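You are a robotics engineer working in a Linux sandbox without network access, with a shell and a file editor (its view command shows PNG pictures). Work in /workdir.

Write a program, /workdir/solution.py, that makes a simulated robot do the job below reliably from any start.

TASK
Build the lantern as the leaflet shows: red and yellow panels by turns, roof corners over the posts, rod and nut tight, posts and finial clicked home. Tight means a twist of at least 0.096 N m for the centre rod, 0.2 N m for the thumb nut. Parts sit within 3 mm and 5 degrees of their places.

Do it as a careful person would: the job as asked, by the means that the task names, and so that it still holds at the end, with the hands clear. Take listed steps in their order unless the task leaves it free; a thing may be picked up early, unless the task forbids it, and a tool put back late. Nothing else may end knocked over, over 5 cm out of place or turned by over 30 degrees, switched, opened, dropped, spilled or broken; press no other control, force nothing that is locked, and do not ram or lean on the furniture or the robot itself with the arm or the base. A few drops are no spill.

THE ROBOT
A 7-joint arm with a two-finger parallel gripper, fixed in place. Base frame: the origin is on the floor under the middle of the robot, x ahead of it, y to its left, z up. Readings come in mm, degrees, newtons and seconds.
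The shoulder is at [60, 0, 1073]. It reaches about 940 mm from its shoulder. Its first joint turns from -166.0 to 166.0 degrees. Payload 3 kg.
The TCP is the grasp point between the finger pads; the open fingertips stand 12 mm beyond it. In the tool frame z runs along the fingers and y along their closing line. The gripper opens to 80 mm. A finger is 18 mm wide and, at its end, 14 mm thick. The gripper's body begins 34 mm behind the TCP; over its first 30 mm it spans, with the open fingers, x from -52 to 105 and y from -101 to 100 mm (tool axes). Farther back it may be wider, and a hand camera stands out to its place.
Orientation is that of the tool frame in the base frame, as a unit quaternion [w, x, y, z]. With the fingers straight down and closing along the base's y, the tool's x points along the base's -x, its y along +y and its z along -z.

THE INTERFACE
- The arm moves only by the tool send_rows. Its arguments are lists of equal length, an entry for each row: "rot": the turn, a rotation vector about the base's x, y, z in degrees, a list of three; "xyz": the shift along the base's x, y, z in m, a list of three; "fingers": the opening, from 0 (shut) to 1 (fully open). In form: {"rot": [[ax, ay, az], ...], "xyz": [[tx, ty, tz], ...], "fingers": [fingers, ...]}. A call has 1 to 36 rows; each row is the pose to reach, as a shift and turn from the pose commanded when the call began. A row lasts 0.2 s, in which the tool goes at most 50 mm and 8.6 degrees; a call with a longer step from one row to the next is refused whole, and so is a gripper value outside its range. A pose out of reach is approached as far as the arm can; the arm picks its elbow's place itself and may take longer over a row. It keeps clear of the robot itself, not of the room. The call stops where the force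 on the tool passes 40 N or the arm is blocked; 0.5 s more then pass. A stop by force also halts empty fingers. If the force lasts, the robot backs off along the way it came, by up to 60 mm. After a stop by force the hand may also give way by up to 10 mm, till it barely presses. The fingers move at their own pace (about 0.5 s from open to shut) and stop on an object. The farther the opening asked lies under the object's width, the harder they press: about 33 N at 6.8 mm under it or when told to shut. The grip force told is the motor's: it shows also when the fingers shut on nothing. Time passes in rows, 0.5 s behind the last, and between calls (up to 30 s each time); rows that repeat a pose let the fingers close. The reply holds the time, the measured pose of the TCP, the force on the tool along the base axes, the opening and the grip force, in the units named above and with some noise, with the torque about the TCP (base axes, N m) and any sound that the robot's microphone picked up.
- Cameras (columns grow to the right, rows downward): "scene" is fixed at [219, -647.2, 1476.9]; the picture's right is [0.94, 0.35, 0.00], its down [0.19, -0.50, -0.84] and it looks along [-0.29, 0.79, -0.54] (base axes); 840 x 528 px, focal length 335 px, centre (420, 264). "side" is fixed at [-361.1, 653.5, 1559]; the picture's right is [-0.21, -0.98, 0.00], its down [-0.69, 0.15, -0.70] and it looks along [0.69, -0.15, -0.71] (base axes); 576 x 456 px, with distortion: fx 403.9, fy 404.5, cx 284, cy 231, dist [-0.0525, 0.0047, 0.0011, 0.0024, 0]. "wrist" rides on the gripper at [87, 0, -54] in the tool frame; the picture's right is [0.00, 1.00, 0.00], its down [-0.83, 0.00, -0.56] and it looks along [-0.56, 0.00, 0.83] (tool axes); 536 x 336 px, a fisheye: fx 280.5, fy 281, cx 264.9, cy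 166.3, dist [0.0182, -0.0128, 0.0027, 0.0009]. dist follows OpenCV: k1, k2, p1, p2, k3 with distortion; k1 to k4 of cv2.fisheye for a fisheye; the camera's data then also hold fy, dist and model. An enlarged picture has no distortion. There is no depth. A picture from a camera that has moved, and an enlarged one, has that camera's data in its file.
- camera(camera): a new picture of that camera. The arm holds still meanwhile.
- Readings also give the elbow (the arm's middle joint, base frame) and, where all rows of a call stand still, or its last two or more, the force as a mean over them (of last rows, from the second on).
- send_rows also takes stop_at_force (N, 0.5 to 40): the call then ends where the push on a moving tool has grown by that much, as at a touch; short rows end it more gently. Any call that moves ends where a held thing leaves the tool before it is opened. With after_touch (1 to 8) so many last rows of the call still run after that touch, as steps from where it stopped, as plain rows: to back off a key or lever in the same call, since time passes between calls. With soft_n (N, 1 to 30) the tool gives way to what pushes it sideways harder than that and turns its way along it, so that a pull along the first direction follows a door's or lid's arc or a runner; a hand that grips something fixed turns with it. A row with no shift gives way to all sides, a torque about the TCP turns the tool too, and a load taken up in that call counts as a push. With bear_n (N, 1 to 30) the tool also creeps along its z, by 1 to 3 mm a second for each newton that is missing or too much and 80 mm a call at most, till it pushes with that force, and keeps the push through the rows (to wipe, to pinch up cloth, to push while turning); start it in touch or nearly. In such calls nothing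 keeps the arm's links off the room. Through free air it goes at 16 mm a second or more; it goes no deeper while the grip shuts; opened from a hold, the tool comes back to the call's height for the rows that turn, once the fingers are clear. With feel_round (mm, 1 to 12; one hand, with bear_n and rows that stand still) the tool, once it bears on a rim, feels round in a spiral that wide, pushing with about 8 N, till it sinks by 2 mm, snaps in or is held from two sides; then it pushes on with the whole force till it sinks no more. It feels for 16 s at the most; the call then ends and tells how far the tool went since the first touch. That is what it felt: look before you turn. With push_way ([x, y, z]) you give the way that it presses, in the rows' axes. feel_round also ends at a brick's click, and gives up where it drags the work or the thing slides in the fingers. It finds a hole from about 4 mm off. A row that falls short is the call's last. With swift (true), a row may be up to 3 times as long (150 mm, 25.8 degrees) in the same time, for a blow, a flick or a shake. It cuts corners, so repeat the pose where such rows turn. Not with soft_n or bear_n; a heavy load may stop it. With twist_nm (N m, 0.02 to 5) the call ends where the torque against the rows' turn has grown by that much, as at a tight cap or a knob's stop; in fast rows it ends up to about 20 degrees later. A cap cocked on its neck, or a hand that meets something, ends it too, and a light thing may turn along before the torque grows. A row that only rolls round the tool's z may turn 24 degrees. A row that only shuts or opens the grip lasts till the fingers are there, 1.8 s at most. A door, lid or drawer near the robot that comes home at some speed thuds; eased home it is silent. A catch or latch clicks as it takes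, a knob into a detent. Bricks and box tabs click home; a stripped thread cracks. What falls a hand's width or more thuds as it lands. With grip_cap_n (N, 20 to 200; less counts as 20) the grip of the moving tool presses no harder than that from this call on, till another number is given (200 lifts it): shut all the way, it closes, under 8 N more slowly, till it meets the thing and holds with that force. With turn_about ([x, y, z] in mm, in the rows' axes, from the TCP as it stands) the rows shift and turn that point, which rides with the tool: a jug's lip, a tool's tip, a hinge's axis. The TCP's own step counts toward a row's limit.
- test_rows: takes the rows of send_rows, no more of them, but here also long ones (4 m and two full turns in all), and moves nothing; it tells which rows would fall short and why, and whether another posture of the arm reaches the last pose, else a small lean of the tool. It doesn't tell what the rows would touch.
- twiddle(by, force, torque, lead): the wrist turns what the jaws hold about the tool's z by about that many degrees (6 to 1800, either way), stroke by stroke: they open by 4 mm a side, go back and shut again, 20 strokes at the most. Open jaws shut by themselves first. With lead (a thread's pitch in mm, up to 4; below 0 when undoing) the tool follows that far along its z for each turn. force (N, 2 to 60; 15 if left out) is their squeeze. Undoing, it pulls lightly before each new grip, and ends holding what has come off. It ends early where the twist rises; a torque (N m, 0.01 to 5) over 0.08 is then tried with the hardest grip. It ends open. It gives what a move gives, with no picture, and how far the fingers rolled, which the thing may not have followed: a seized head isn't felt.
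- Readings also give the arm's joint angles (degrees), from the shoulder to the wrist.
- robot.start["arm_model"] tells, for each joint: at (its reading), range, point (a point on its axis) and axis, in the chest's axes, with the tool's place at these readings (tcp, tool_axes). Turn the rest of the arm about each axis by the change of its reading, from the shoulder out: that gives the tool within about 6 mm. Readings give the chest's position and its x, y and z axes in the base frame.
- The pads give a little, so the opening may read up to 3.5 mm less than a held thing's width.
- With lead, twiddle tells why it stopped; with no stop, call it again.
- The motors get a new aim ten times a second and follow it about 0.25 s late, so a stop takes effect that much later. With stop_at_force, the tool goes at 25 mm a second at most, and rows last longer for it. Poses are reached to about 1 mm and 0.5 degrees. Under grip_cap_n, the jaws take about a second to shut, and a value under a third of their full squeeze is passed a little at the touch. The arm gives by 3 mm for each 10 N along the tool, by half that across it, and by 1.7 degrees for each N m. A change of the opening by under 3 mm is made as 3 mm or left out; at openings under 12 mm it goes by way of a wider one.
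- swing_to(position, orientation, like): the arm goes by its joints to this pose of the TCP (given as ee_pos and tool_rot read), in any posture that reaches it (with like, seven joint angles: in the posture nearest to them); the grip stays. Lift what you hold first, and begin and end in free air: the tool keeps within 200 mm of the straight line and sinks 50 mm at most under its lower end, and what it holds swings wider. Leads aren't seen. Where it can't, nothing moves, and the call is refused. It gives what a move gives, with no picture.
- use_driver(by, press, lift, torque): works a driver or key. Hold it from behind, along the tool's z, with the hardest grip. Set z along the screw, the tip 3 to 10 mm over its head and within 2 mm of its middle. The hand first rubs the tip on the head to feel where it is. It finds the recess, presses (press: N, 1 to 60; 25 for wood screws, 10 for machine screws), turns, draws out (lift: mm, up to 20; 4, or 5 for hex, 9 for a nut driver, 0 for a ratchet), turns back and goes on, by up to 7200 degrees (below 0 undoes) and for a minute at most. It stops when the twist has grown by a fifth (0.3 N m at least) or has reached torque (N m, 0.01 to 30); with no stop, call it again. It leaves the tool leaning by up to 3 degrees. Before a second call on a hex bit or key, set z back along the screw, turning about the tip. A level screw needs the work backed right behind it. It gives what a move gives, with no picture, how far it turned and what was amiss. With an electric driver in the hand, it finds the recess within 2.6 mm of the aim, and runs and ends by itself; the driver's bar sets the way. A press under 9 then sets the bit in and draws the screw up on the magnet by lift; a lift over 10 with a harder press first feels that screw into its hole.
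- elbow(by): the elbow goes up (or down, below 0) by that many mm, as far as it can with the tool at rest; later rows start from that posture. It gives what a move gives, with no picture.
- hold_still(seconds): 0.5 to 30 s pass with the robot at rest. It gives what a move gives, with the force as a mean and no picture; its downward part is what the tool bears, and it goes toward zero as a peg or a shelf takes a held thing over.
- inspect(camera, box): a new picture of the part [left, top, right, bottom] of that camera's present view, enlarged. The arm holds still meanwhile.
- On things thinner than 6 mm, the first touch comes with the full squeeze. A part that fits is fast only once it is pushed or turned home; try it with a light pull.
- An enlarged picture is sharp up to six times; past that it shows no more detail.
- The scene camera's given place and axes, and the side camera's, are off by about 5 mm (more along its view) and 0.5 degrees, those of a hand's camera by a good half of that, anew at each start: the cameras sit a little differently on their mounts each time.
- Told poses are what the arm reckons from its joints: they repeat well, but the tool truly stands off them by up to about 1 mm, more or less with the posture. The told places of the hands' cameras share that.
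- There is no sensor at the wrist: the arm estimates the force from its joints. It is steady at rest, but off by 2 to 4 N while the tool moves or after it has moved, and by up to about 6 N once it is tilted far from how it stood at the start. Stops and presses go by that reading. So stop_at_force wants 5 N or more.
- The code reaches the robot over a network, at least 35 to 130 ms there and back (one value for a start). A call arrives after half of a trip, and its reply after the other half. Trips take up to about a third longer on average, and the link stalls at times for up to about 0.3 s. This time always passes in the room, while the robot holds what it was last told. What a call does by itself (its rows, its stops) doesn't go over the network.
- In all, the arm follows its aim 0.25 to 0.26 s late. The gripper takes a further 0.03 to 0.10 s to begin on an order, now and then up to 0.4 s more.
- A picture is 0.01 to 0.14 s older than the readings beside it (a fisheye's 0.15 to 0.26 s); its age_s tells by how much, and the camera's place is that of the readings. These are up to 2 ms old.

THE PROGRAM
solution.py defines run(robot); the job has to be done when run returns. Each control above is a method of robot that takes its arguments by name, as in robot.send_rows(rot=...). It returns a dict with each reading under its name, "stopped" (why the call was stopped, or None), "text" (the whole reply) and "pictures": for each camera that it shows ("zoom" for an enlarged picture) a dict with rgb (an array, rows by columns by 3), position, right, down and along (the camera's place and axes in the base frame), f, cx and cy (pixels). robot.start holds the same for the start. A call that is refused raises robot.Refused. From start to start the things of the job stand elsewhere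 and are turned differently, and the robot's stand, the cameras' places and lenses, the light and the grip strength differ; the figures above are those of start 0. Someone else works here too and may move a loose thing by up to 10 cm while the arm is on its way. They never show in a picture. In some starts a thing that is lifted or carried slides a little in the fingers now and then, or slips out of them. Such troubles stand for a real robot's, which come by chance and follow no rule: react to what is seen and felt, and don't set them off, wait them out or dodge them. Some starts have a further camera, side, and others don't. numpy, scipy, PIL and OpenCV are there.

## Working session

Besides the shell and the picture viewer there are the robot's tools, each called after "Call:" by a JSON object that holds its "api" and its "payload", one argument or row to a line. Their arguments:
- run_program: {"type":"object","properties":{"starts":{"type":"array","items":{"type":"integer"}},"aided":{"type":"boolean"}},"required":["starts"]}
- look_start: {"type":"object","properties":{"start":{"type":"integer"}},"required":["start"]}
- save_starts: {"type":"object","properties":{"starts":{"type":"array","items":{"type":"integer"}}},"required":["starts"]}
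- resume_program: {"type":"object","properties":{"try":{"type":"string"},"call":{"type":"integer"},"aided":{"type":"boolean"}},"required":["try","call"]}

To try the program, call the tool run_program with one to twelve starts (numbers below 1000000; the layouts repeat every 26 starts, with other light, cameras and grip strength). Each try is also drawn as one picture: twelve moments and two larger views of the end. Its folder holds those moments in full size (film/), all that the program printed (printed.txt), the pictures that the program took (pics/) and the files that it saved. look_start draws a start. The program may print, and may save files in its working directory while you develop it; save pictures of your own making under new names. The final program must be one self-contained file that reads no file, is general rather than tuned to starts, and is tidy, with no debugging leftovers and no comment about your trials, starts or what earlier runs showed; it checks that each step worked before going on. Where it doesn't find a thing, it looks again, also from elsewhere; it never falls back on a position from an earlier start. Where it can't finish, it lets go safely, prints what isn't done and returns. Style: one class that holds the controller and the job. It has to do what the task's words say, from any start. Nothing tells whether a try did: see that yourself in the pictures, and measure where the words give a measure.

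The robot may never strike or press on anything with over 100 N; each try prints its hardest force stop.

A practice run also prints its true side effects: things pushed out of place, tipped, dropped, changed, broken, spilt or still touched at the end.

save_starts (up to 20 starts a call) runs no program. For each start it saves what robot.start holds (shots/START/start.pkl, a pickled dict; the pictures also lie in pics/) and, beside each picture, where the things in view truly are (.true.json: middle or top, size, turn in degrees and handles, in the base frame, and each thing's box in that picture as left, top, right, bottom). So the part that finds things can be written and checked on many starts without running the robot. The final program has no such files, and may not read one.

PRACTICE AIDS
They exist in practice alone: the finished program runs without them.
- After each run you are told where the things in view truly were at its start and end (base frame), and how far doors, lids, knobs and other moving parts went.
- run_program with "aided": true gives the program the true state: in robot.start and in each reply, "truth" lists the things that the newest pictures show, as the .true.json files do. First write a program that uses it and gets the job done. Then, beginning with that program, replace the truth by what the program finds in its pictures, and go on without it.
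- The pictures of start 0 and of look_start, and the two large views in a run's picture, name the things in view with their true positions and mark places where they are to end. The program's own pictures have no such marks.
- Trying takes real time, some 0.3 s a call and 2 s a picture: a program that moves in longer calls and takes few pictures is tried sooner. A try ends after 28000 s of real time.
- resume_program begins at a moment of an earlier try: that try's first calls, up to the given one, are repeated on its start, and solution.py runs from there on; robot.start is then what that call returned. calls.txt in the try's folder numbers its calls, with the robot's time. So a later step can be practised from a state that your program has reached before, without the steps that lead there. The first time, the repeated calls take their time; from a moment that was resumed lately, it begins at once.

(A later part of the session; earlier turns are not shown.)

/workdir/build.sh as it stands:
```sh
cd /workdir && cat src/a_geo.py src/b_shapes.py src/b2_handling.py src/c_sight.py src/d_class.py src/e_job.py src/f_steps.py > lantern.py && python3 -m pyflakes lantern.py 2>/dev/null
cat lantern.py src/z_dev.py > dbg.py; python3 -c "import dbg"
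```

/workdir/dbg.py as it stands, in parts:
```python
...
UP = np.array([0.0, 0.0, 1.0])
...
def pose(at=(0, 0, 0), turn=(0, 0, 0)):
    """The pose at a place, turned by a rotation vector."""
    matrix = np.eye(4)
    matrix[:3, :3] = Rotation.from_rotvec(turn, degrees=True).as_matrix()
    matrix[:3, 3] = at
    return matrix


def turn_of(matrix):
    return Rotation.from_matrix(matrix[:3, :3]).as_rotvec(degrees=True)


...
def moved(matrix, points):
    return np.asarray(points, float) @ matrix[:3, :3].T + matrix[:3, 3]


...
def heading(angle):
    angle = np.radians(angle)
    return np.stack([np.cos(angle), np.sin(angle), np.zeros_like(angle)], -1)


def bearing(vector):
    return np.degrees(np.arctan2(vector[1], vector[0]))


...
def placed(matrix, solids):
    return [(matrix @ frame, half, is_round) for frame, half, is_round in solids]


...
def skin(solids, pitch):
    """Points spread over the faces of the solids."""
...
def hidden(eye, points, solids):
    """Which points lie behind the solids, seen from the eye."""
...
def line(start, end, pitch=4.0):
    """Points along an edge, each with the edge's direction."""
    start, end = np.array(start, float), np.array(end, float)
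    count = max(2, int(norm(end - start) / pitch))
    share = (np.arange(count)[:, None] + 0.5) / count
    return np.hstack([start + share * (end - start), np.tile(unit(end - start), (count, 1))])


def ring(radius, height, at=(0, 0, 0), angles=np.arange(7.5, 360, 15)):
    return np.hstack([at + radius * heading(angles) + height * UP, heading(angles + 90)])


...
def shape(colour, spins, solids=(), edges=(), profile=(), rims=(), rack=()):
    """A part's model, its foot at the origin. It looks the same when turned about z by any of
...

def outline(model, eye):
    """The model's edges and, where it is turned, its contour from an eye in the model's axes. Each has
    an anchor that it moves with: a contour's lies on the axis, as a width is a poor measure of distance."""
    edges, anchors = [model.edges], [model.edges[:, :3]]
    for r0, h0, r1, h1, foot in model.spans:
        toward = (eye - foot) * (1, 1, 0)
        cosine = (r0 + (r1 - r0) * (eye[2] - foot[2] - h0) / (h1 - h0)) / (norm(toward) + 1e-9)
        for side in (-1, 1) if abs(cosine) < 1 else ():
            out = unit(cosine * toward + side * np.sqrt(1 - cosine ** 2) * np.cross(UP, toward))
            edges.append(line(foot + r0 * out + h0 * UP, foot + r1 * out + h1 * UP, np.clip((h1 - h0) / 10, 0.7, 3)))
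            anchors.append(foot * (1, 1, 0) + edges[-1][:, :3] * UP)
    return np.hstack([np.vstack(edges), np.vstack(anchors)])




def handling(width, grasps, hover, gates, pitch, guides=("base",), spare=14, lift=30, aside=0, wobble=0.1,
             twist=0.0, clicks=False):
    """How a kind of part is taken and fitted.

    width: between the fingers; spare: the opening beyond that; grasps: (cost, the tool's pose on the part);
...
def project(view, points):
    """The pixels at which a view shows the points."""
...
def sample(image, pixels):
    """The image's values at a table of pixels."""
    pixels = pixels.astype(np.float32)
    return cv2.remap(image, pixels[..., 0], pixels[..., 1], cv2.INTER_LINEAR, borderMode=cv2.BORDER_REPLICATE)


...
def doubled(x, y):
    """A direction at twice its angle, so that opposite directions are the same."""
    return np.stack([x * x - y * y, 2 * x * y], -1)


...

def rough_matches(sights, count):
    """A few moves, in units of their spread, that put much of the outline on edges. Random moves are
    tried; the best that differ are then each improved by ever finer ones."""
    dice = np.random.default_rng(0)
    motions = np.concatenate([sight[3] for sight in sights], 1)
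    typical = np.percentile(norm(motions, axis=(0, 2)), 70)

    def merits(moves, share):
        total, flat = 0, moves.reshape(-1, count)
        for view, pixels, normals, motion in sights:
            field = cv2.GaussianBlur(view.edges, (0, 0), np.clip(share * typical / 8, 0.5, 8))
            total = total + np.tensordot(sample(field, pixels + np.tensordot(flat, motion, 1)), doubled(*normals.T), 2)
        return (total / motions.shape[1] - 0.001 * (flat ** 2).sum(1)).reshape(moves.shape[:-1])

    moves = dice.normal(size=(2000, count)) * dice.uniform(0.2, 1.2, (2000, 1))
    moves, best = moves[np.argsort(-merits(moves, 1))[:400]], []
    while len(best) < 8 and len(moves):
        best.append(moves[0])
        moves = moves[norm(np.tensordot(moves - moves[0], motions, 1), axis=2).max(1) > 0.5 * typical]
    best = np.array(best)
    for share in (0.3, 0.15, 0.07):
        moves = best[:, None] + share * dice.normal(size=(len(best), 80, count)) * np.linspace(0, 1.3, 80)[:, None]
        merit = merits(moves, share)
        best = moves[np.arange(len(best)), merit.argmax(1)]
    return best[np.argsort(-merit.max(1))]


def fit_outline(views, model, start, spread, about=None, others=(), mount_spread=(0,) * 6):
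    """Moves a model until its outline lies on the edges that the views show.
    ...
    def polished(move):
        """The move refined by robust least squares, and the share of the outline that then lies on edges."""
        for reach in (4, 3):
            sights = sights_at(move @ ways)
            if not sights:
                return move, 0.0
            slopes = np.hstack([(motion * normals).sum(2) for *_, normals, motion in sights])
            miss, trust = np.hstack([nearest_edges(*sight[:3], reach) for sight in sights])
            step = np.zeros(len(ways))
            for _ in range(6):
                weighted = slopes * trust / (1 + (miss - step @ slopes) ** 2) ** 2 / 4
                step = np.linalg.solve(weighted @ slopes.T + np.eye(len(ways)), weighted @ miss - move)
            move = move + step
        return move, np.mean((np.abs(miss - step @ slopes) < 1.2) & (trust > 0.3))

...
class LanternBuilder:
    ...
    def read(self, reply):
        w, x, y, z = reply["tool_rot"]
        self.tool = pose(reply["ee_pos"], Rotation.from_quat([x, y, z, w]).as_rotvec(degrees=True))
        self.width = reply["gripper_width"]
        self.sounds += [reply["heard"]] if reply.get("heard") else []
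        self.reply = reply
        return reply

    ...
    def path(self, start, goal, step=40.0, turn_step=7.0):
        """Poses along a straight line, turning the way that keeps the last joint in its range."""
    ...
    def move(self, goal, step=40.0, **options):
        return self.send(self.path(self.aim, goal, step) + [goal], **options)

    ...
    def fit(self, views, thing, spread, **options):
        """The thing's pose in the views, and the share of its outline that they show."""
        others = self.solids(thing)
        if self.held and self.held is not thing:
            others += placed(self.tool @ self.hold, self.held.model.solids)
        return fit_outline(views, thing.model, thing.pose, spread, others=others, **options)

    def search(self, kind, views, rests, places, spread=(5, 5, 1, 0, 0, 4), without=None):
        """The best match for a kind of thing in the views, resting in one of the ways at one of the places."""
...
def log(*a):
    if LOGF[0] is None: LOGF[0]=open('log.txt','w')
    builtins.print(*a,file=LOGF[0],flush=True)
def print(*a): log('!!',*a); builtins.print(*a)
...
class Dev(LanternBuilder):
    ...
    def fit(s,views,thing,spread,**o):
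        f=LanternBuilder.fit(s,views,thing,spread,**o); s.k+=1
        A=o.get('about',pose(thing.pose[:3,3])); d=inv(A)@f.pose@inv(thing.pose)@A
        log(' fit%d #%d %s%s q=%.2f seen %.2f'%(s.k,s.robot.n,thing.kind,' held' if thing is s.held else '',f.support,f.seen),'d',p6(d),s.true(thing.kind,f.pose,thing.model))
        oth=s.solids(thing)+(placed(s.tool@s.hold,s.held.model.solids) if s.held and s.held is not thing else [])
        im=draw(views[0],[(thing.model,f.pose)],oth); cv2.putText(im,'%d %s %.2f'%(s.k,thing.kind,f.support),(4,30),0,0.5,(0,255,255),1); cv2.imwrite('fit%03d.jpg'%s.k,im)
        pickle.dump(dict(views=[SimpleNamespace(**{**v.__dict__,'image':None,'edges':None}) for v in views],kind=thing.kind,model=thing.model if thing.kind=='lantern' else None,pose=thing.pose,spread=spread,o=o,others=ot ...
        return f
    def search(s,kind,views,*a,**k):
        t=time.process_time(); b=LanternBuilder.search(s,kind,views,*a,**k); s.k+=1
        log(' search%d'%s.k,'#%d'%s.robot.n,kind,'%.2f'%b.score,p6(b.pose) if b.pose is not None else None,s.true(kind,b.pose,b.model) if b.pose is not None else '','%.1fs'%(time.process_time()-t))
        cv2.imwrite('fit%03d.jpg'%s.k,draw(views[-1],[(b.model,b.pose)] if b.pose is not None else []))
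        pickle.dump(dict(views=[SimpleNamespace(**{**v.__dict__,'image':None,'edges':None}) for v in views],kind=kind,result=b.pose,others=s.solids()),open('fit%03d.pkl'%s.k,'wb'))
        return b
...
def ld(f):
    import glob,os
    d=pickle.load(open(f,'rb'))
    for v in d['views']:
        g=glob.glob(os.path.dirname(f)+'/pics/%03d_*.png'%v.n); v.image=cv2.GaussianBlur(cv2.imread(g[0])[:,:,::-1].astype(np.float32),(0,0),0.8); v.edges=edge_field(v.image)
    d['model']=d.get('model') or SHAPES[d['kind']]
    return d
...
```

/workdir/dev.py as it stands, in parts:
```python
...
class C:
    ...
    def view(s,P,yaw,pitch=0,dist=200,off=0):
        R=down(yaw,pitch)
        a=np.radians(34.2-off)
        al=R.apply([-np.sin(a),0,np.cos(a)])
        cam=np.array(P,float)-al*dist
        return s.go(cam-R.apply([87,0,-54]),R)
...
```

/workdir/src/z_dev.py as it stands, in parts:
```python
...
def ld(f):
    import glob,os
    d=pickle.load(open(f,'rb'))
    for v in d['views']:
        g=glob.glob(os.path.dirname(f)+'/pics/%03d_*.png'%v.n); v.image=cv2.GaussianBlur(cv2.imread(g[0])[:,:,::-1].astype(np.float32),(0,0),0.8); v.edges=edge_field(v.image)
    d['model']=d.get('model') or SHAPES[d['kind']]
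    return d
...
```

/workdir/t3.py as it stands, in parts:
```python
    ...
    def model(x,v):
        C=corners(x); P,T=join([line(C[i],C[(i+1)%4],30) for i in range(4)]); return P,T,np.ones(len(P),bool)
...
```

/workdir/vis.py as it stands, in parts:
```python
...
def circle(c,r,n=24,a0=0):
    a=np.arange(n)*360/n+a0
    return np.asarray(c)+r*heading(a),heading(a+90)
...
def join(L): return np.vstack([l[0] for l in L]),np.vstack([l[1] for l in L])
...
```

```bash
cd /workdir && python3 - <<'E'
import re
s=open('src/z_dev.py').read()
s=s.replace("""    for v in d['views']:
        g=glob.glob(os.path.dirname(f)+'/pics/%03d_*.png'%v.n); v.image=""","""    D=os.path.dirname(f); C=[int(l.split()[0]) for l in open(D+'/calls.txt') if l.split()[-1] in('camera','inspect')]
    P=sorted(glob.glob(D+'/pics/*.png'),key=lambda p:int(os.path.basename(p).split('_')[0])); M=dict(zip(C[::-1],P[::-1]))
    for v in d['views']:
        g=[M[v.n]]; v.file=g[0]; v.image=""")
open('src/z_dev.py','w').write(s)
E
bash build.sh; ./lg 037_start3 17 18; ./lg 037_start11 17 18
```

```text
--- step 17 nut at [0 0 208.7 | 0 0 0]
 search117 #475 nut 0.54 [549.1 53.1 748.5 | 0 0 0] true-fit [-0.1 -0.1 -0.7] tilt 0/0.0 yaw 45 0.9s
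 plan nut pick [-0. 0. 24.] 417 put [ -0. -0. 181.] 495 tests 1 0.1s
 fit118 #478 nut q=0.46 seen 0.87 d [0 -0.5 0 | 0 0 0] true-fit [-0.1 0.4 -0.7] tilt 0/0.0 yaw 45
 picked #482 w 28.2 g 30
 fit119 #484 nut held q=0.65 seen 0.65 d [0 -0.4 0 | 0 0 0] true-fit [-0.5 -0.1 -0.5] tilt 15/14.8 yaw 69
 fit120 #484 nut held q=0.65 seen 0.65 d [-0.9 -0.4 0.6 | 0 -0.2 0] true-fit [-0.9 -0.7 0.3] tilt 15/14.6 yaw 69
 fit121 #485 lantern q=0.78 seen 0.52 d [0 -0.5 -0.1 | 0 0 0.4] true-fit [ 0.5 -1.6 -0.6] tilt 0/0.0 yaw -156
 fit122 #488 lantern q=0.76 seen 0.46 d [0 0.2 0.3 | 0 0 0.2] true-fit [ 0.5 -1.8 -1. ] tilt 0/0.0 yaw -156
 entered #491 gate 22 at [0. 0.] calls 3 19.0>19.0
 #500 twiddle {'by': 1800, 'force': 30, 'torque': 07, 'lead': 1.25}: fingers rolled: 830.0 / strokes: 7
 #502 twiddle {'by': 1800, 'force': 30, 'torque': 07, 'lead': 1.25}: fingers rolled: 740.0 / strokes: 7
 #505 twiddle {'by': 1800, 'force': 30, 'torque': 07, 'lead': 1.25}: fingers rolled: 257.0 / strokes: 6 / stopped: the twist at the wrist rose to the torque asked for
 #507 twiddle {'by': 150, 'force': 30, 'torque': 0.30000000000000004, 'lead': 1.25}: fingers rolled: 47.0 / strokes: 2 / stopped: the twist at the wrist rose to the torque asked for
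 #509 twiddle {'by': 150, 'force': 30, 'torque': 0.30000000000000004, 'lead': 1.25}: fingers rolled: 2.0 / strokes: 2 / stopped: the twist at the wrist rose to the torque asked for
 lows 10.5>10.9 4.0>7.1 6.1>6.2
 fit123 #511 nut q=0.43 seen 0.78 d [0.4 -0.9 -1.5 | 0 0 0] true-fit [ 0.2 -0.8 0.6] tilt 0/0.1 yaw -145
--- step 18 finial at [0 0 221.7 | 0 0 0]
 search124 #516 finial 0.39 [-11.0 648.0 748.5 | 0 0 0] true-fit [ 1. -1. -1.] tilt 0/0.0 yaw 45 1.8s
 search125 #520 finial 0.80 [-10.7 647.8 749.0 | 0 0 0] true-fit [ 0.7 -0.8 -1.5] tilt 0/0.0 yaw 45 3.4s
 fit126 #520 finial q=0.79 seen 0.46 d [-0.1 -0.1 0.5 | 0.1 0.6 0] true-fit [ 0.8 -0.7 -1.9] tilt 0/0.6 yaw 45
 plan finial pick [ 1. -0. 24.] 570 put [ 0. -0. 17.] 501 tests 1 0.7s
 fit127 #523 finial q=0.42 seen 0.49 d [1.3 -0.3 0 | 0 0 0] true-fit [-0.5 -0.3 -1.9] tilt 0/0.6 yaw 45
!! Trying again, as the finial is not where it was.
 search128 #529 finial 0.38 [-10.2 647.5 749.0 | 0 0 0] true-fit [ 0.2 -0.5 -1.5] tilt 0/0.0 yaw 45 1.9s
 search129 #533 finial 0.77 [-10.8 647.7 749.0 | 0 0 0] true-fit [ 0.8 -0.7 -1.5] tilt 0/0.0 yaw 45 3.4s
 fit130 #533 finial q=0.77 seen 0.47 d [-0.1 -0.1 0.3 | -0.2 0.7 0] true-fit [ 0.9 -0.6 -1.8] tilt 0/0.7 yaw 45
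 plan finial pick [ 1. 0. 24.] 571 put [ 0. -0. 17.] 501 tests 1 0.7s
 fit131 #536 finial q=0.44 seen 0.49 d [1.4 -0.3 -0.1 | 0 0 0] true-fit [-0.5 -0.3 -1.7] tilt 0/0.7 yaw 45
!! Trying again, as the finial is not where it was.
 search132 #542 finial 0.35 [-9.7 648.3 748.4 | 0 0 0] true-fit [-0.3 -1.3 -0.9] tilt 0/0.0 yaw 45 2.0s
 search133 #546 finial 0.76 [-10.8 647.9 748.5 | 0 0 0] true-fit [ 0.8 -0.9 -1. ] tilt 0/0.0 yaw 45 3.7s
 fit134 #546 finial q=0.76 seen 0.46 d [0 -0.1 0 | -0.6 0.1 0] true-fit [ 0.8 -0.8 -1. ] tilt 0/0.6 yaw 45
 plan finial pick [ 0. 1. 24.] 573 put [ 0. -0. 17.] 501 tests 1 0.7s
 fit135 #549 finial q=0.41 seen 0.49 d [1.8 -0.3 -0.1 | 0 0 0] true-fit [-1. -0.5 -0.9] tilt 0/0.6 yaw 45
!! Trying again, as the finial is not where it was.
 search136 #555 finial 0.39 [-10.3 647.9 749.6 | 0 0 0] true-fit [ 0.3 -0.9 -2.1] tilt 0/0.0 yaw 45 2.0s
 search137 #559 finial 0.75 [-10.9 647.8 748.9 | 0 0 0] true-fit [ 0.9 -0.8 -1.4] tilt 0/0.0 yaw 45 3.6s
 fit138 #559 finial q=0.76 seen 0.46 d [-0.1 -0.2 0.3 | -0.3 0.6 0] true-fit [ 0.9 -0.6 -1.7] tilt 0/0.6 yaw 45
 plan finial pick [ 1. 0. 24.] 571 put [ 0. -0. 17.] 501 tests 1 0.7s
 fit139 #562 finial q=0.46 seen 0.49 d [1.1 -0.1 -0.1 | 0 0 0] true-fit [-0.2 -0.5 -1.7] tilt 0/0.6 yaw 45
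 picked #566 w 21.2 g 30
 fit140 #568 finial held q=0.50 seen 0.69 d [0 -0.6 0.6 | -0.1 0 0] true-fit [-0.6 0.4 -0.5] tilt 15/15.2 yaw -22
 fit141 #568 finial held q=0.62 seen 0.69 d [0.9 -0.4 0.5 | 0.3 -2.2 0] true-fit [-0.3 0.7 -0.7] tilt 15/13.0 yaw -22
 fit142 #569 lantern q=0.72 seen 0.45 d [0 -0.5 -0.4 | 0 0 -0.3] true-fit [ 0.5 -1.3 -0.5] tilt 0/0.0 yaw -156
 fit143 #571 lantern q=0.75 seen 0.47 d [0.5 -0.4 0.3 | 0 0 0] true-fit [ 0.1 -0.9 -0.8] tilt 0/0.0 yaw -156
 entered #577 gate 8.5 at [0. 0.] calls 6 5.5>5.1
!! Trying again, as the finial did not click.
 fit144 #586 finial held q=0.27 seen 0.69 d [0 -0.2 0.3 | 0 0 0] true-fit [0.1 0.9 5.4] tilt 15/12.8 yaw -22
 fit145 #586 finial held q=0.37 seen 0.69 d [0.4 -0.2 -6.2 | 0 2.0 0] true-fit [-0.5 0.2 -1.1] tilt 15/14.8 yaw -22
!! Trying again, as the finial has shifted in the fingers.
 fit146 #589 finial held q=0.31 seen 0.69 d [0 0.1 0.3 | 0 0 0] true-fit [0.4 0.7 5.5] tilt 15/12.7 yaw -22
 fit147 #589 finial held q=0.39 seen 0.69 d [0.4 -0.2 -6.2 | 0.1 2.1 0] true-fit [-0.3 0.2 -1. ] tilt 15/14.8 yaw -22
!! Trying again, as the finial has shifted in the fingers.
!! Trying again, as the finial has shifted in the fingers.
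!! ror: the finial has shifted in the fingers

During handling of the above exception, another exception occurred:

Traceback (most recent call last):
 File "solution.py", line 1230, in devrun
 try: (job or LanternBuilder.build)(b); print('DONE')
 ~~~~~~~~~~~~~~~~~~~~~~~~~~~~~^^^
 File "solution.py", line 1135, in build
 self.fill(kind, seat)
 ~~~~~~~~~^^^^^^^^^^^^
 File "solution.py", line 1221, in fill
 s.step+=1; s.save('step%02d'%s.step); log('--- step',s.step,kind,'at',p6(seat)); LanternBuilder.fill(s,kind,seat)
 ~~~~~~~~~~~~~~~~~~~^^^^^^^^^^^^^
 File "solution.py", line 1126, in fill
 self.back_off()
 ~~~~~~~~~~~~~^^
 File "solution.py", line 1109, in back_off
 raise RuntimeError(f"the {self.held.kind} could not be fitted")
RuntimeError: the finial could not be fitted

--- step 17 nut at [0 0 208.7 | 0 0 0]
 search116 #504 nut 0.52 [757.7 43.7 747.9 | 0 0 0] true-fit [ 0.3 0.3 -0.2] tilt 0/0.0 yaw 135 0.5s
 plan nut pick [ 0. 0. 26.] 620 put [ 0. 0. 182.] 565 tests 1 0.1s
 fit117 #507 nut q=0.55 seen 0.87 d [0.4 0.3 0 | 0 0 0] true-fit [-0.1 -0. -0.1] tilt 0/0.0 yaw 135
 picked #511 w 27.4 g 34
 fit118 #513 nut held q=0.69 seen 0.60 d [0 0.1 -0.4 | 0 0 0] true-fit [0. 0.8 0.3] tilt 15/15.0 yaw 154
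 fit119 #513 nut held q=0.80 seen 0.60 d [-0.6 0 0 | 0 -0.7 0] true-fit [-0.4 0.5 0.9] tilt 15/14.3 yaw 154
 fit120 #514 lantern q=0.78 seen 0.52 d [0.5 0.4 0.1 | 0 0 -0.2] true-fit [-1.7 1.6 -0.6] tilt 0/0.0 yaw 148
 fit121 #517 lantern q=0.83 seen 0.45 d [-0.1 0.1 -0.4 | 0 0 0.1] true-fit [-1.6 1.5 -0.2] tilt 0/0.0 yaw 148
 entered #535 gate 22 at [-0.6 -0. ] calls 18 19.0>25.1 19.0>25.2 19.0>17.5
 #544 twiddle {'by': 1800, 'force': 30, 'torque': 07, 'lead': 1.25}: stops so far: 1, the hardest at 49 N / fingers rolled: 430.0 / strokes: 8
 #546 twiddle {'by': 1800, 'force': 30, 'torque': 07, 'lead': 1.25}: stops so far: 1, the hardest at 49 N / fingers rolled: 920.0 / strokes: 6
 #549 twiddle {'by': 1800, 'force': 30, 'torque': 07, 'lead': 1.25}: stops so far: 1, the hardest at 49 N / fingers rolled: 495.0 / strokes: 7 / stopped: the twist at the wrist rose to the t
 #551 twiddle {'by': 150, 'force': 30, 'torque': 0.30000000000000004, 'lead': 1.25}: stops so far: 1, the hardest at 49 N / fingers rolled: 66.0 / strokes: 2 / stopped: the twist at the wris
 #553 twiddle {'by': 150, 'force': 30, 'torque': 0.30000000000000004, 'lead': 1.25}: stops so far: 1, the hardest at 49 N / fingers rolled: 2.0 / strokes: 2 / stopped: the twist at the wrist
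 lows 10.5>9.6 4.0>6.8 5.8>6.0
 fit122 #555 nut q=0.51 seen 0.78 d [-0.6 0.3 0.8 | 0 0 0] true-fit [-1. 1.3 -1. ] tilt 0/0.1 yaw -68
--- step 18 finial at [0 0 221.7 | 0 0 0]
 search123 #560 finial 0.49 [108.2 546.0 747.1 | -18.2 58.1 31.6] true-fit [-0.9 -0.2 0.6] tilt 60/60.0 yaw -146 1.8s
 fit124 #560 finial q=0.57 seen 0.79 d [0.2 -0.5 0.3 | 1.5 -0.2 -1.9] true-fit [-1.1 0.3 0.3] tilt 60/59.0 yaw -146
 plan finial pick [ 30. 24. -50.] 584 put [ 6. -19. 17.] 499 tests 1 0.6s
 fit125 #563 finial q=0.52 seen 0.78 d [-0.3 -0.2 0.1 | 0 0 0.5] true-fit [-0.7 0.4 0.3] tilt 60/59.0 yaw -146
 picked #567 w 21.1 g 34
 fit126 #569 finial held q=0.52 seen 0.75 d [0 0.1 0 | 0 0 0] true-fit [-0.6 0.1 0.3] tilt 37/35.1 yaw -142
 fit127 #569 finial held q=0.53 seen 0.75 d [0.1 0.1 0 | 0.1 -0.4 0] true-fit [-0.6 0.1 0.3] tilt 37/34.7 yaw -142
 fit128 #570 lantern q=0.82 seen 0.45 d [-0.1 0.4 0.3 | 0 0 -1.0] true-fit [-1.4 1.1 -0.5] tilt 0/0.0 yaw 148
 fit129 #572 lantern q=0.81 seen 0.41 d [-0.6 0.7 -0.1 | 0 0 0] true-fit [-0.8 0.4 -0.4] tilt 0/0.0 yaw 148
 entered #575 gate 8.5 at [0. 0.] calls 3 5.5>5.8
 #577 send_rows {}: heard: snap / stops so far: 1, the hardest at 49 N
 lows -6.0>3.0 -9.0>2.2 2.2>2.2
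 fit130 #581 finial q=0.45 seen 0.71 d [0.2 0.8 1.5 | 0 0 0] true-fit [-1. -0.5 0.9] tilt 0/0.0 yaw -124
!! DONE
```

```bash
cd /workdir && mkdir -p v && cat > show.py <<'E'
import sys
from dbg import *
def crop(d,T,k=0,size=330,overlay=True,pad=8):
    v=d['views'][k]; m=d['model']
    P=project(v,moved(T,m.skin)); c=(P.min(0)+P.max(0))/2; s=max(np.ptp(P,axis=0).max()/2*1.25,20)
    sc=size/(2*s); M=np.array([[sc,0,size/2-sc*c[0]],[0,sc,size/2-sc*c[1]]])
    raw=cv2.imread(v.file); im=cv2.warpAffine(np.clip((raw/255.)**0.7*255,0,255).astype(np.uint8),M,(size,size),flags=cv2.INTER_CUBIC)
    if overlay:
        Q=moved(T,outline(m,moved(inv(T),v.camera[:3,3]))[:,:3]); Q=Q[~hidden(v.camera[:3,3],Q,[*placed(T,m.solids),*v.hand,*d['others']])]
        for p in project(v,Q)@M[:,:2].T+M[:,2]: cv2.circle(im,tuple(int(a) for a in p*16),16,(0,255,0),-1,cv2.LINE_AA,4)
    return im
def sheet(ims,cols,out='v/a.png'):
    ims=list(ims); ims+=[ims[0]*0]*(-len(ims)%cols)
    cv2.imwrite(out,np.vstack([np.hstack(ims[i:i+cols]) for i in range(0,len(ims),cols)]))
if __name__=='__main__':
    ims=[]
    for a in sys.argv[1:]:
        r,k=a.rsplit(':',1); d=ld('runs/%s/fit%03d.pkl'%(r,int(k))); ims.append(crop(d,d['result']))
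    sheet(ims,4)
E
python3 show.py 037_start3:126 037_start3:127 037_start3:141 037_start3:145 037_start11:124 037_start11:125 037_start11:126 037_start11:130 037_start3:118 037_start3:119 037_start3:123 037_start11:122
```

```text
(no output)
```

View /workdir/v/a.png

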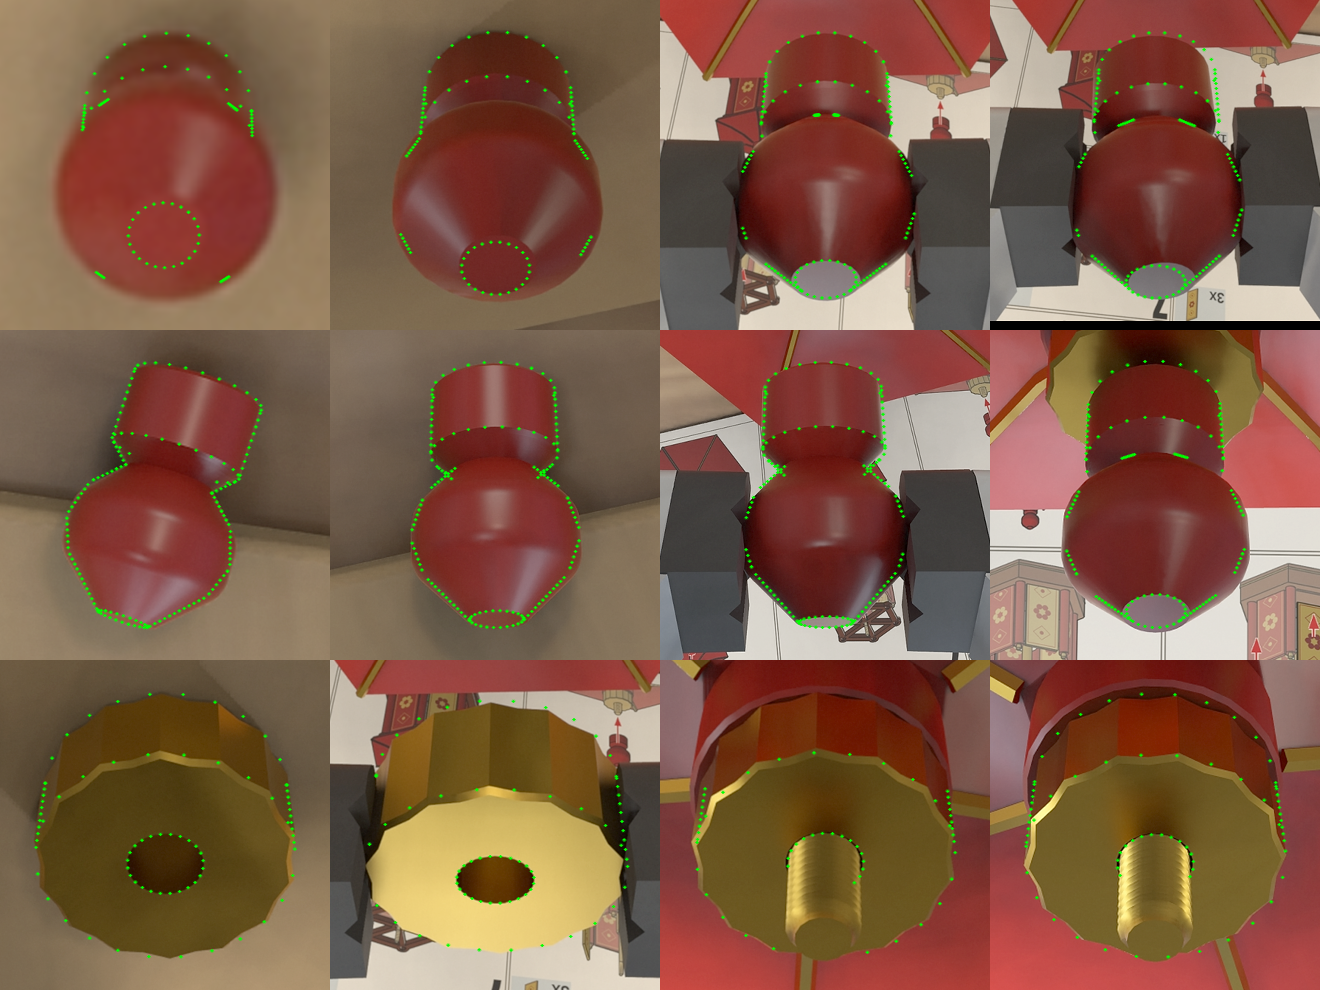

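```bash
cd /workdir && grep -n -E "fit(77|94) " runs/037_start3/log.txt | cut -c1-170; grep -E "post held" runs/037_start1/log.txt | cut -c1-150 | head -8; python3 - <<'E'
from dbg import *
ims=[]
for f in ['037_start3/fit077','037_start3/fit094']:
    im=cv2.imread('runs/%s.jpg'%f); print(im.shape); ims.append(cv2.resize(im,(560,560)))
cv2.imwrite('v/a.png',np.hstack(ims))
E
```

```text
160: fit77 #310 lantern q=0.00 seen 0.50 d [0.9 -0.2 -0.6 | 0.0 0.0 -0.0] true-fit [ 0.1 -1.3 -0.3] tilt 0/0.0 yaw -156
192: fit94 #375 yellow panel q=0.30 seen 0.46 d [0.2 -1.0 -0.0 | 0.4 0.0 1.3] true-fit [-1.5  2.6 -0.5] tilt 2/0.4 yaw -156
 fit29 #132 post held q=0.71 seen 0.90 d [-0.0 0.6 -0.4 | 0.3 -0.0 0.0] true-fit [-162.8  293.6 -257.6] tilt 0/15.2 yaw 45
 fit30 #132 post held q=0.79 seen 0.90 d [-1.6 0.5 0.2 | 0.3 0.2 0.0] true-fit [-163.8  292.9 -256.6] tilt 0/15.4 yaw 45
 fit35 #154 post held q=0.72 seen 0.90 d [-0.0 0.6 -0.1 | 0.1 -0.0 -0.0] true-fit [-164.1  294.3 -258. ] tilt 0/15.0 yaw 45
 fit36 #154 post held q=0.81 seen 0.90 d [-1.3 0.5 0.4 | 0.2 0.1 -0.0] true-fit [-165.   293.7 -257.2] tilt 0/15.1 yaw 45
 fit41 #192 post held q=0.72 seen 0.90 d [-0.0 0.5 -0.1 | 0.2 -0.0 0.0] true-fit [-163.6  295.1 -258.3] tilt 0/15.2 yaw 45
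 fit42 #192 post held q=0.81 seen 0.90 d [-1.4 0.5 0.5 | 0.2 0.0 0.0] true-fit [-164.6  294.4 -257.4] tilt 0/15.2 yaw 45
 fit47 #214 post held q=0.75 seen 0.90 d [-0.0 0.5 -0.5 | 0.4 -0.0 0.0] true-fit [-0.  -0.1  1.6] tilt 14/14.9 yaw -6
 fit48 #214 post held q=0.81 seen 0.90 d [-1.7 0.4 0.6 | 0.4 0.2 0.0] true-fit [-1.  -0.8  3. ] tilt 14/15.0 yaw -6
(536, 536, 3)
(536, 536, 3)
```

View /workdir/v/a.png

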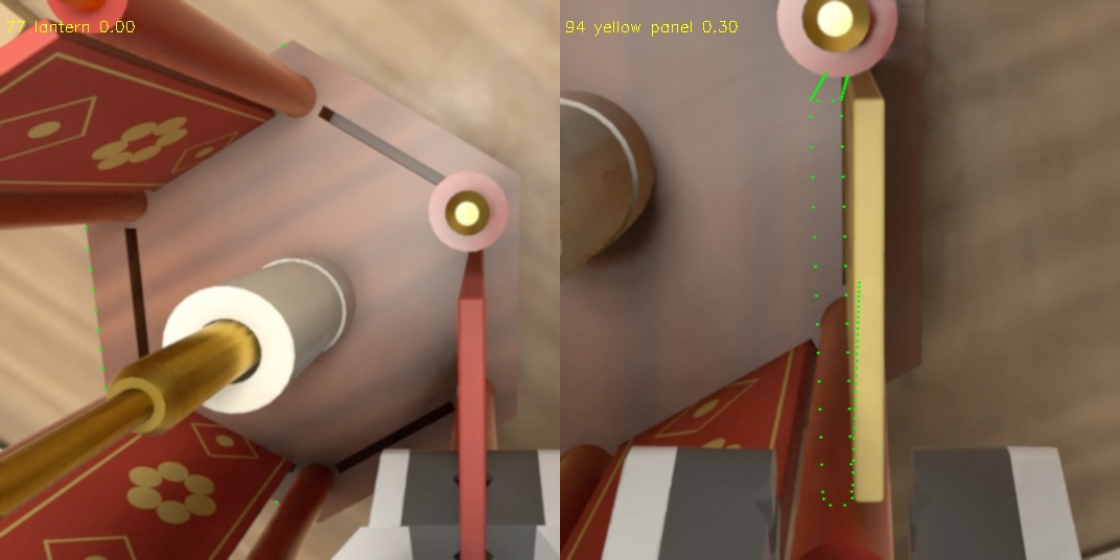

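```bash
cd /workdir && grep -h -E "post held" runs/037_start{1,3,11,20}/log.txt | awk 'NR%2==0' | sed 's/true-fit.*tilt/tilt/; s/ post held//; s/seen //' | cut -c1-100
```

```text
 fit30 #132 q=0.79 0.90 d [-1.6 0.5 0.2 | 0.3 0.2 0.0] tilt 0/15.4 yaw 45
 fit36 #154 q=0.81 0.90 d [-1.3 0.5 0.4 | 0.2 0.1 -0.0] tilt 0/15.1 yaw 45
 fit42 #192 q=0.81 0.90 d [-1.4 0.5 0.5 | 0.2 0.0 0.0] tilt 0/15.2 yaw 45
 fit48 #214 q=0.81 0.90 d [-1.7 0.4 0.6 | 0.4 0.2 0.0] tilt 14/15.0 yaw -6
 fit54 #239 q=0.81 0.90 d [-0.6 0.5 -0.4 | 0.3 -0.2 0.0] tilt 14/14.7 yaw -6
 fit60 #265 q=0.78 0.90 d [-1.7 0.5 -0.2 | 0.1 -2.4 -0.0] tilt 24/22.3 yaw -8
 fit64 #363 q=0.78 0.84 d [0.3 0.0 -0.5 | 0.2 3.7 -0.0] tilt 30/26.2 yaw -9
 fit68 #420 q=0.81 0.84 d [1.1 0.0 -0.9 | 0.0 7.8 -0.0] tilt 39/33.9 yaw -12
 fit27 #108 q=0.76 0.90 d [-0.4 -0.4 0.2 | 0.1 -0.2 -0.0] tilt 0/14.8 yaw 45
 fit33 #132 q=0.76 0.90 d [-0.4 -0.4 0.4 | 0.1 -0.3 0.0] tilt 0/14.9 yaw 45
 fit39 #156 q=0.76 0.90 d [-0.4 -0.4 0.1 | 0.1 -0.4 -0.0] tilt 0/14.5 yaw 45
 fit45 #180 q=0.78 0.90 d [-0.3 -0.4 0.3 | 0.0 -0.3 -0.0] tilt 15/14.9 yaw -8
 fit51 #203 q=0.76 0.90 d [-0.6 -0.4 0.0 | 0.1 -0.2 -0.0] tilt 15/14.5 yaw -8
 fit57 #227 q=0.78 0.90 d [-0.8 -0.5 -0.4 | 0.1 -2.3 -0.0] tilt 25/22.6 yaw -10
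 fit27 #115 q=0.81 0.90 d [-0.2 0.1 -0.6 | 0.1 -0.3 -0.0] tilt 0/14.6 yaw 45
 fit33 #141 q=0.79 0.90 d [0.0 0.1 -0.4 | 0.1 -0.4 -0.0] tilt 0/14.8 yaw 45
 fit39 #166 q=0.80 0.90 d [-0.1 0.1 -0.5 | -0.1 -0.4 -0.0] tilt 0/14.3 yaw 45
 fit45 #190 q=0.79 0.90 d [0.2 0.1 -0.8 | -0.0 -0.5 -0.0] tilt 15/14.6 yaw -5
 fit51 #216 q=0.78 0.90 d [-0.1 0.1 -0.5 | 0.0 -0.4 -0.0] tilt 15/14.7 yaw -5
 fit57 #242 q=0.80 0.90 d [-0.6 0.2 -0.7 | -0.1 -2.3 0.0] tilt 25/22.6 yaw -7
 fit27 #124 q=0.78 0.90 d [-0.0 -0.1 -0.7 | 0.0 -0.7 -0.0] tilt 0/14.4 yaw 3
 fit33 #150 q=0.77 0.90 d [0.2 -0.1 -0.8 | 0.1 -0.6 0.0] tilt 0/14.3 yaw 3
 fit39 #176 q=0.79 0.90 d [0.0 -0.1 -0.9 | -0.0 -0.5 -0.0] tilt 0/14.4 yaw 3
 fit45 #201 q=0.72 0.90 d [-0.1 -0.1 -0.6 | -0.3 -0.7 0.1] tilt 25/24.6 yaw -51
 fit51 #226 q=0.74 0.90 d [-0.1 -0.1 -0.5 | -0.2 -0.5 0.0] tilt 25/24.5 yaw -51
 fit57 #250 q=0.77 0.93 d [-1.0 -0.1 -0.1 | -0.1 0.0 0.0] tilt 35/35.1 yaw -54
```

```bash
cd /workdir && python3 - <<'E'
from show import *
ims=[]
for r,k in (('037_start1',60),('037_start3',57),('037_start11',57),('037_start11',51)):
    d=ld('runs/%s/fit%03d.pkl'%(r,k)); v=d['views'][0]; print(v.image.shape,v.focal)
    m=d['model']; foot=SimpleNamespace(**{**vars(m),'skin':m.skin[m.skin[:,2]<45]*(2,2,1)})
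    ims+= [crop(d,d['result']),crop({**d,'model':foot},d['pose']),crop({**d,'model':foot},d['result']),crop({**d,'model':foot},d['result'],overlay=False)]
sheet([cv2.resize(i,(280,280)) for i in ims],4)
E
```

```text
(536, 536, 3) [428.2 428.2]
(536, 536, 3) [436.5 436.5]
(536, 536, 3) [426.9 426.9]
(536, 536, 3) [484.3 484.3]
```

View /workdir/v/a.png

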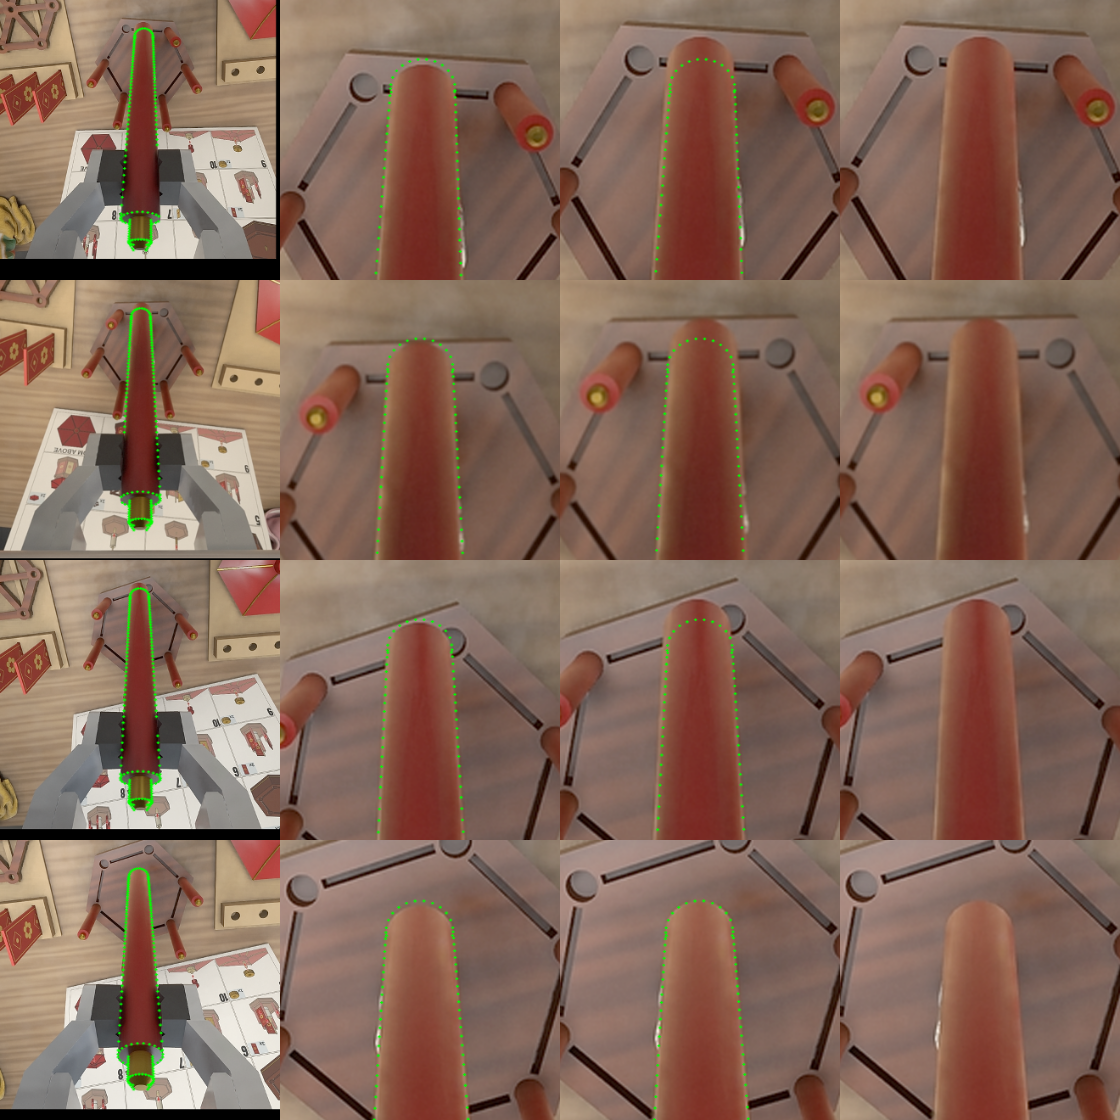

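```bash
cd /workdir && rm -rf src_old && cp -r src src_old && python3 - <<'E'
s=open('src/b_shapes.py').read()
a=s.index('def outline(model, eye):')
s=s[:a]+'''def outline(model, eye):
    """The model's edges and, where it is turned, its contour from an eye in the model's axes. Each has
    an anchor that it moves with: a contour's lies on the axis, as a width is a poor measure of distance."""
    edges, anchors, below = [model.edges], [model.edges[:, :3]], None
    for r0, h0, r1, h1, foot in model.spans:
        toward, slope = (eye - foot) * (1, 1, 0), (r1 - r0) / (h1 - h0)
        cosine = (r0 + slope * (eye[2] - foot[2] - h0)) / (norm(toward) + 1e-9)
        angle, contour = np.degrees(np.arccos(np.clip(cosine, -1, 1))), []
        for side in (-1, 1):
            out = heading(bearing(toward) + side * angle)
            if abs(cosine) < 1:
                contour.append(line(foot + r0 * out + h0 * UP, foot + r1 * out + h1 * UP, np.clip((h1 - h0) / 10, 1, 4)))
            if below and below[:2] == (r0, h0) and slope < below[2]:
                arc = np.arange(min(angle, below[3]) + 4, max(angle, below[3]), 8)
                contour.append(ring(r0, h0, foot, bearing(toward) + side * arc))
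        edges += contour
        anchors += [foot * (1, 1, 0) + points[:, :3] * UP for points in contour]
        below = r1, h1, slope, angle
    return np.hstack([np.vstack(edges), np.vstack(anchors)])
'''
open('src/b_shapes.py','w').write(s)
s=open('src/c_sight.py').read()
s=s.replace('''def rough_matches(sights, count):''','''def importance(sights):
    """For each point of the outline, its share in pinning down all the ways in which the model may move."""
    slopes = np.abs(np.hstack([(motion * normals).sum(2) for *_, normals, motion in sights]))
    shares = (slopes / (slopes.mean(1, keepdims=True) + 0.1)).sum(0) + 0.2
    return shares / shares.sum()


def rough_matches(sights, count):''')
s=s.replace('''    typical = np.percentile(norm(motions, axis=(0, 2)), 70)
''','''    typical = np.percentile(norm(motions, axis=(0, 2)), 70)
    shares = np.split(importance(sights)[:, None], np.cumsum([len(sight[1]) for sight in sights]))
''')
s=s.replace('''        for view, pixels, normals, motion in sights:
            field = cv2.GaussianBlur(view.edges, (0, 0), np.clip(share * typical / 8, 0.5, 8))
            total = total + np.tensordot(sample(field, pixels + np.tensordot(flat, motion, 1)), doubled(*normals.T), 2)
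        return (total / motions.shape[1] - 0.001''','''        for (view, pixels, normals, motion), weights in zip(sights, shares):
            field = cv2.GaussianBlur(view.edges, (0, 0), np.clip(share * typical / 8, 0.5, 8))
            found = sample(field, pixels + np.tensordot(flat, motion, 1))
            total = total + np.tensordot(found, weights * doubled(*normals.T), 2)
        return (total - 0.001''')
s=s.replace("return move, np.mean((np.abs(miss - step @ slopes) < 1.2) & (trust > 0.3))","return move, importance(sights) @ ((np.abs(miss - step @ slopes) < 1.2) & (trust > 0.3))")
open('src/c_sight.py','w').write(s)
E
bash build.sh; cat > t5.py <<'E'
import sys,re,glob
from dbg import *
kind=sys.argv[1]; rng=np.random.default_rng(1)
for run in sorted(glob.glob('runs/%s*'%(sys.argv[2] if len(sys.argv)>2 else '037'))):
    L=[l for l in open(run+'/log.txt') if ' %s held'%kind in l]; seen=set()
    for l in L:
        k,n=re.search(r'fit(\d+) #(\d+)',l).groups()
        if n in seen: continue
        seen.add(n); d=ld(run+'/fit%03d.pkl'%int(k)); A=d['o']['about']; out=[]
        sp=(2,0.4,3,0.3,4,0.3)
        for j,(dz,th) in enumerate([(0,0),(3,4),(-3,-4),(5,-7),(2,8)]):
            st=A@pose((0,0,dz),(0,th,0))@inv(A)@d['pose']
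            f=fit_outline(d['views'],d['model'],st,sp,others=d['others'],about=A); e=inv(A)@f.pose@inv(d['pose'])@A; foot=(inv(A)@f.pose-inv(A)@d['pose'])[:3,3]
            out.append('%.2f %4.1f %4.1f %4.1f'%(f.support,foot[0],foot[2],turn_of(e)[1]))
        print(run[9:],k,' | '.join(out))
E
OMP_NUM_THREADS=1 python3 t5.py post
```

```text
start1 29 0.74 -1.1 -0.0 -0.0 | 0.83 -1.4  0.6  0.5 | 0.77 -0.8 -0.7 -0.2 | 0.70 -3.9  5.7 -2.1 | 0.85 -1.4  0.7  0.6
start1 35 0.74 -1.1  0.3  0.0 | 0.80 -1.3  0.8  0.4 | 0.71 -0.9 -0.2 -0.4 | 0.73 -1.1  0.1 -0.2 | 0.87 -1.3  0.9  0.5
start1 41 0.74 -1.1 -0.1 -0.4 | 0.83 -1.4  0.8  0.4 | 0.73 -1.0 -0.4 -0.6 | 0.74 -1.1 -0.1 -0.2 | 0.84 -1.4  0.9  0.4
start1 47 0.77 -1.2  0.3 -0.0 | 0.82 -1.4  0.8  0.4 | 0.78 -0.8 -0.6 -0.4 | 0.77 -1.2  0.2 -0.2 | 0.83 -1.4  0.9  0.5
start1 53 0.73 -1.2  0.0 -0.2 | 0.83 -1.6  0.9  0.5 | 0.73 -1.1 -0.4 -0.6 | 0.78 -1.0 -0.5 -0.3 | 0.83 -1.5  0.8  0.4
start1 59 0.70 -1.3 -0.1 -0.1 | 0.78 -1.3  0.2  0.4 | 0.72 -1.3 -0.2 -0.4 | 0.71 -1.3 -0.2 -0.3 | 0.83 -1.3  0.3  0.6
start1 63 0.69  9.7 -2.0  4.6 | 0.77 17.3 -3.4  8.9 | 0.67  8.1 -1.8  3.6 | 0.60  5.7  5.5  1.8 | 0.75 17.3 -3.4  9.1
start1 67 0.73 16.8 -5.0  7.9 | 0.80 27.7 -9.5 14.0 | 0.41 11.1 -4.5  5.0 | 0.44  4.6 -0.9  1.9 | 0.78 27.7 -9.5 14.1
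start11 26 0.73 -1.0 -0.6 -0.4 | 0.81 -1.2  0.1  0.2 | 0.73 -0.9 -0.9 -0.6 | 0.73 -1.0 -0.6 -0.4 | 0.84 -1.3  0.2  0.2
start11 32 0.73 -0.8 -0.4 -0.4 | 0.76 -1.0  0.1  0.1 | 0.70 -0.7 -0.7 -0.5 | 0.73 -0.8 -0.5 -0.4 | 0.82 -1.0  0.2  0.2
start11 38 0.74 -0.8 -0.5 -0.3 | 0.82 -1.1  0.2  0.2 | 0.71 -0.7 -0.9 -0.6 | 0.75 -0.9 -0.4 -0.2 | 0.82 -1.1  0.3  0.3
start11 44 0.75 -0.8 -0.7 -0.4 | 0.76 -1.0 -0.1  0.1 | 0.73 -0.7 -1.0 -0.6 | 0.76 -0.8 -0.8 -0.5 | 0.85 -1.1  0.2  0.3
start11 50 0.73 -0.9 -0.5 -0.4 | 0.79 -1.1  0.1  0.1 | 0.70 -0.8 -0.8 -0.6 | 0.75 -0.9 -0.5 -0.4 | 0.78 -1.1  0.2  0.2
start11 56 0.71 -0.7 -0.3  0.1 | 0.83 -0.8  0.1  0.7 | 0.71 -0.4 -1.1 -0.3 | 0.71 -6.5  0.1 -2.9 | 0.83 -0.8  0.1  0.8
start20 26 0.72 -1.5 -0.8 -0.7 | 0.80 -1.7  0.0  0.0 | 0.69 -1.4 -1.0 -0.9 | 0.73 -1.5 -0.8 -0.7 | 0.80 -1.7  0.1  0.0
start20 32 0.72 -1.1 -0.8 -0.6 | 0.82 -1.4  0.2  0.2 | 0.69 -1.0 -1.0 -0.7 | 0.73 -1.1 -0.9 -0.6 | 0.77 -1.5  0.3  0.3
start20 38 0.75 -1.1 -0.9 -0.5 | 0.75 -1.3 -0.2 -0.0 | 0.72 -1.0 -1.1 -0.6 | 0.75 -1.1 -0.9 -0.5 | 0.82 -1.4  0.1  0.3
start20 44 0.69 -1.5 -0.4 -0.7 | 0.85 -1.7  0.3  0.5 | 0.69 -1.5 -0.6 -1.0 | 0.74 -1.4 -0.8 -0.5 | 0.84 -1.7  0.3  0.5
start20 50 0.70 -1.1 -0.4 -0.5 | 0.83 -1.2  0.3  0.6 | 0.72 -0.9 -0.9 -0.5 | 0.74 -1.0 -0.8 -0.4 | 0.81 -1.2  0.4  0.7
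start20 56 0.76 -0.9 -0.1  0.1 | 0.82 -0.9 -0.1  1.0 | 0.73 -0.9 -0.7 -0.4 | 0.73 -0.9 -0.6 -0.0 | 0.82 -0.9 -0.1  1.1
start3 26 0.71 -1.0  0.3 -0.2 | 0.77 -1.2  0.7  0.1 | 0.71 -0.9 -0.0 -0.4 | 0.71 -1.0  0.3 -0.2 | 0.77 -1.2  0.8  0.2
start3 32 0.73 -1.1  0.4 -0.3 | 0.74 -1.2  0.8  0.0 | 0.72 -0.9  0.1 -0.5 | 0.73 -1.1  0.4 -0.3 | 0.65 -0.0  1.0  0.6
start3 38 0.69 -1.3  0.1 -0.4 | 0.74 -1.5  0.6 -0.0 | 0.71 -1.2 -0.3 -0.6 | 0.70 -1.2 -0.0 -0.1 | 0.75 -1.5  0.7  0.0
start3 44 0.70 -1.0  0.4 -0.3 | 0.75 -1.1  0.9  0.0 | 0.69 -0.9  0.1 -0.5 | 0.73 -1.0  0.4 -0.3 | 0.78 -1.2  1.0  0.1
start3 50 0.71 -1.1  0.1 -0.2 | 0.75 -1.2  0.5  0.1 | 0.72 -1.0 -0.3 -0.4 | 0.73 -1.1  0.1 -0.2 | 0.76 -1.3  0.6  0.1
start3 56 0.67 -1.1 -0.2 -0.3 | 0.69 -1.2  0.2  0.2 | 0.69 -0.9 -0.5 -0.1 | 0.68 -1.0 -0.4 -0.0 | 0.70 -1.1  0.3  0.4
```

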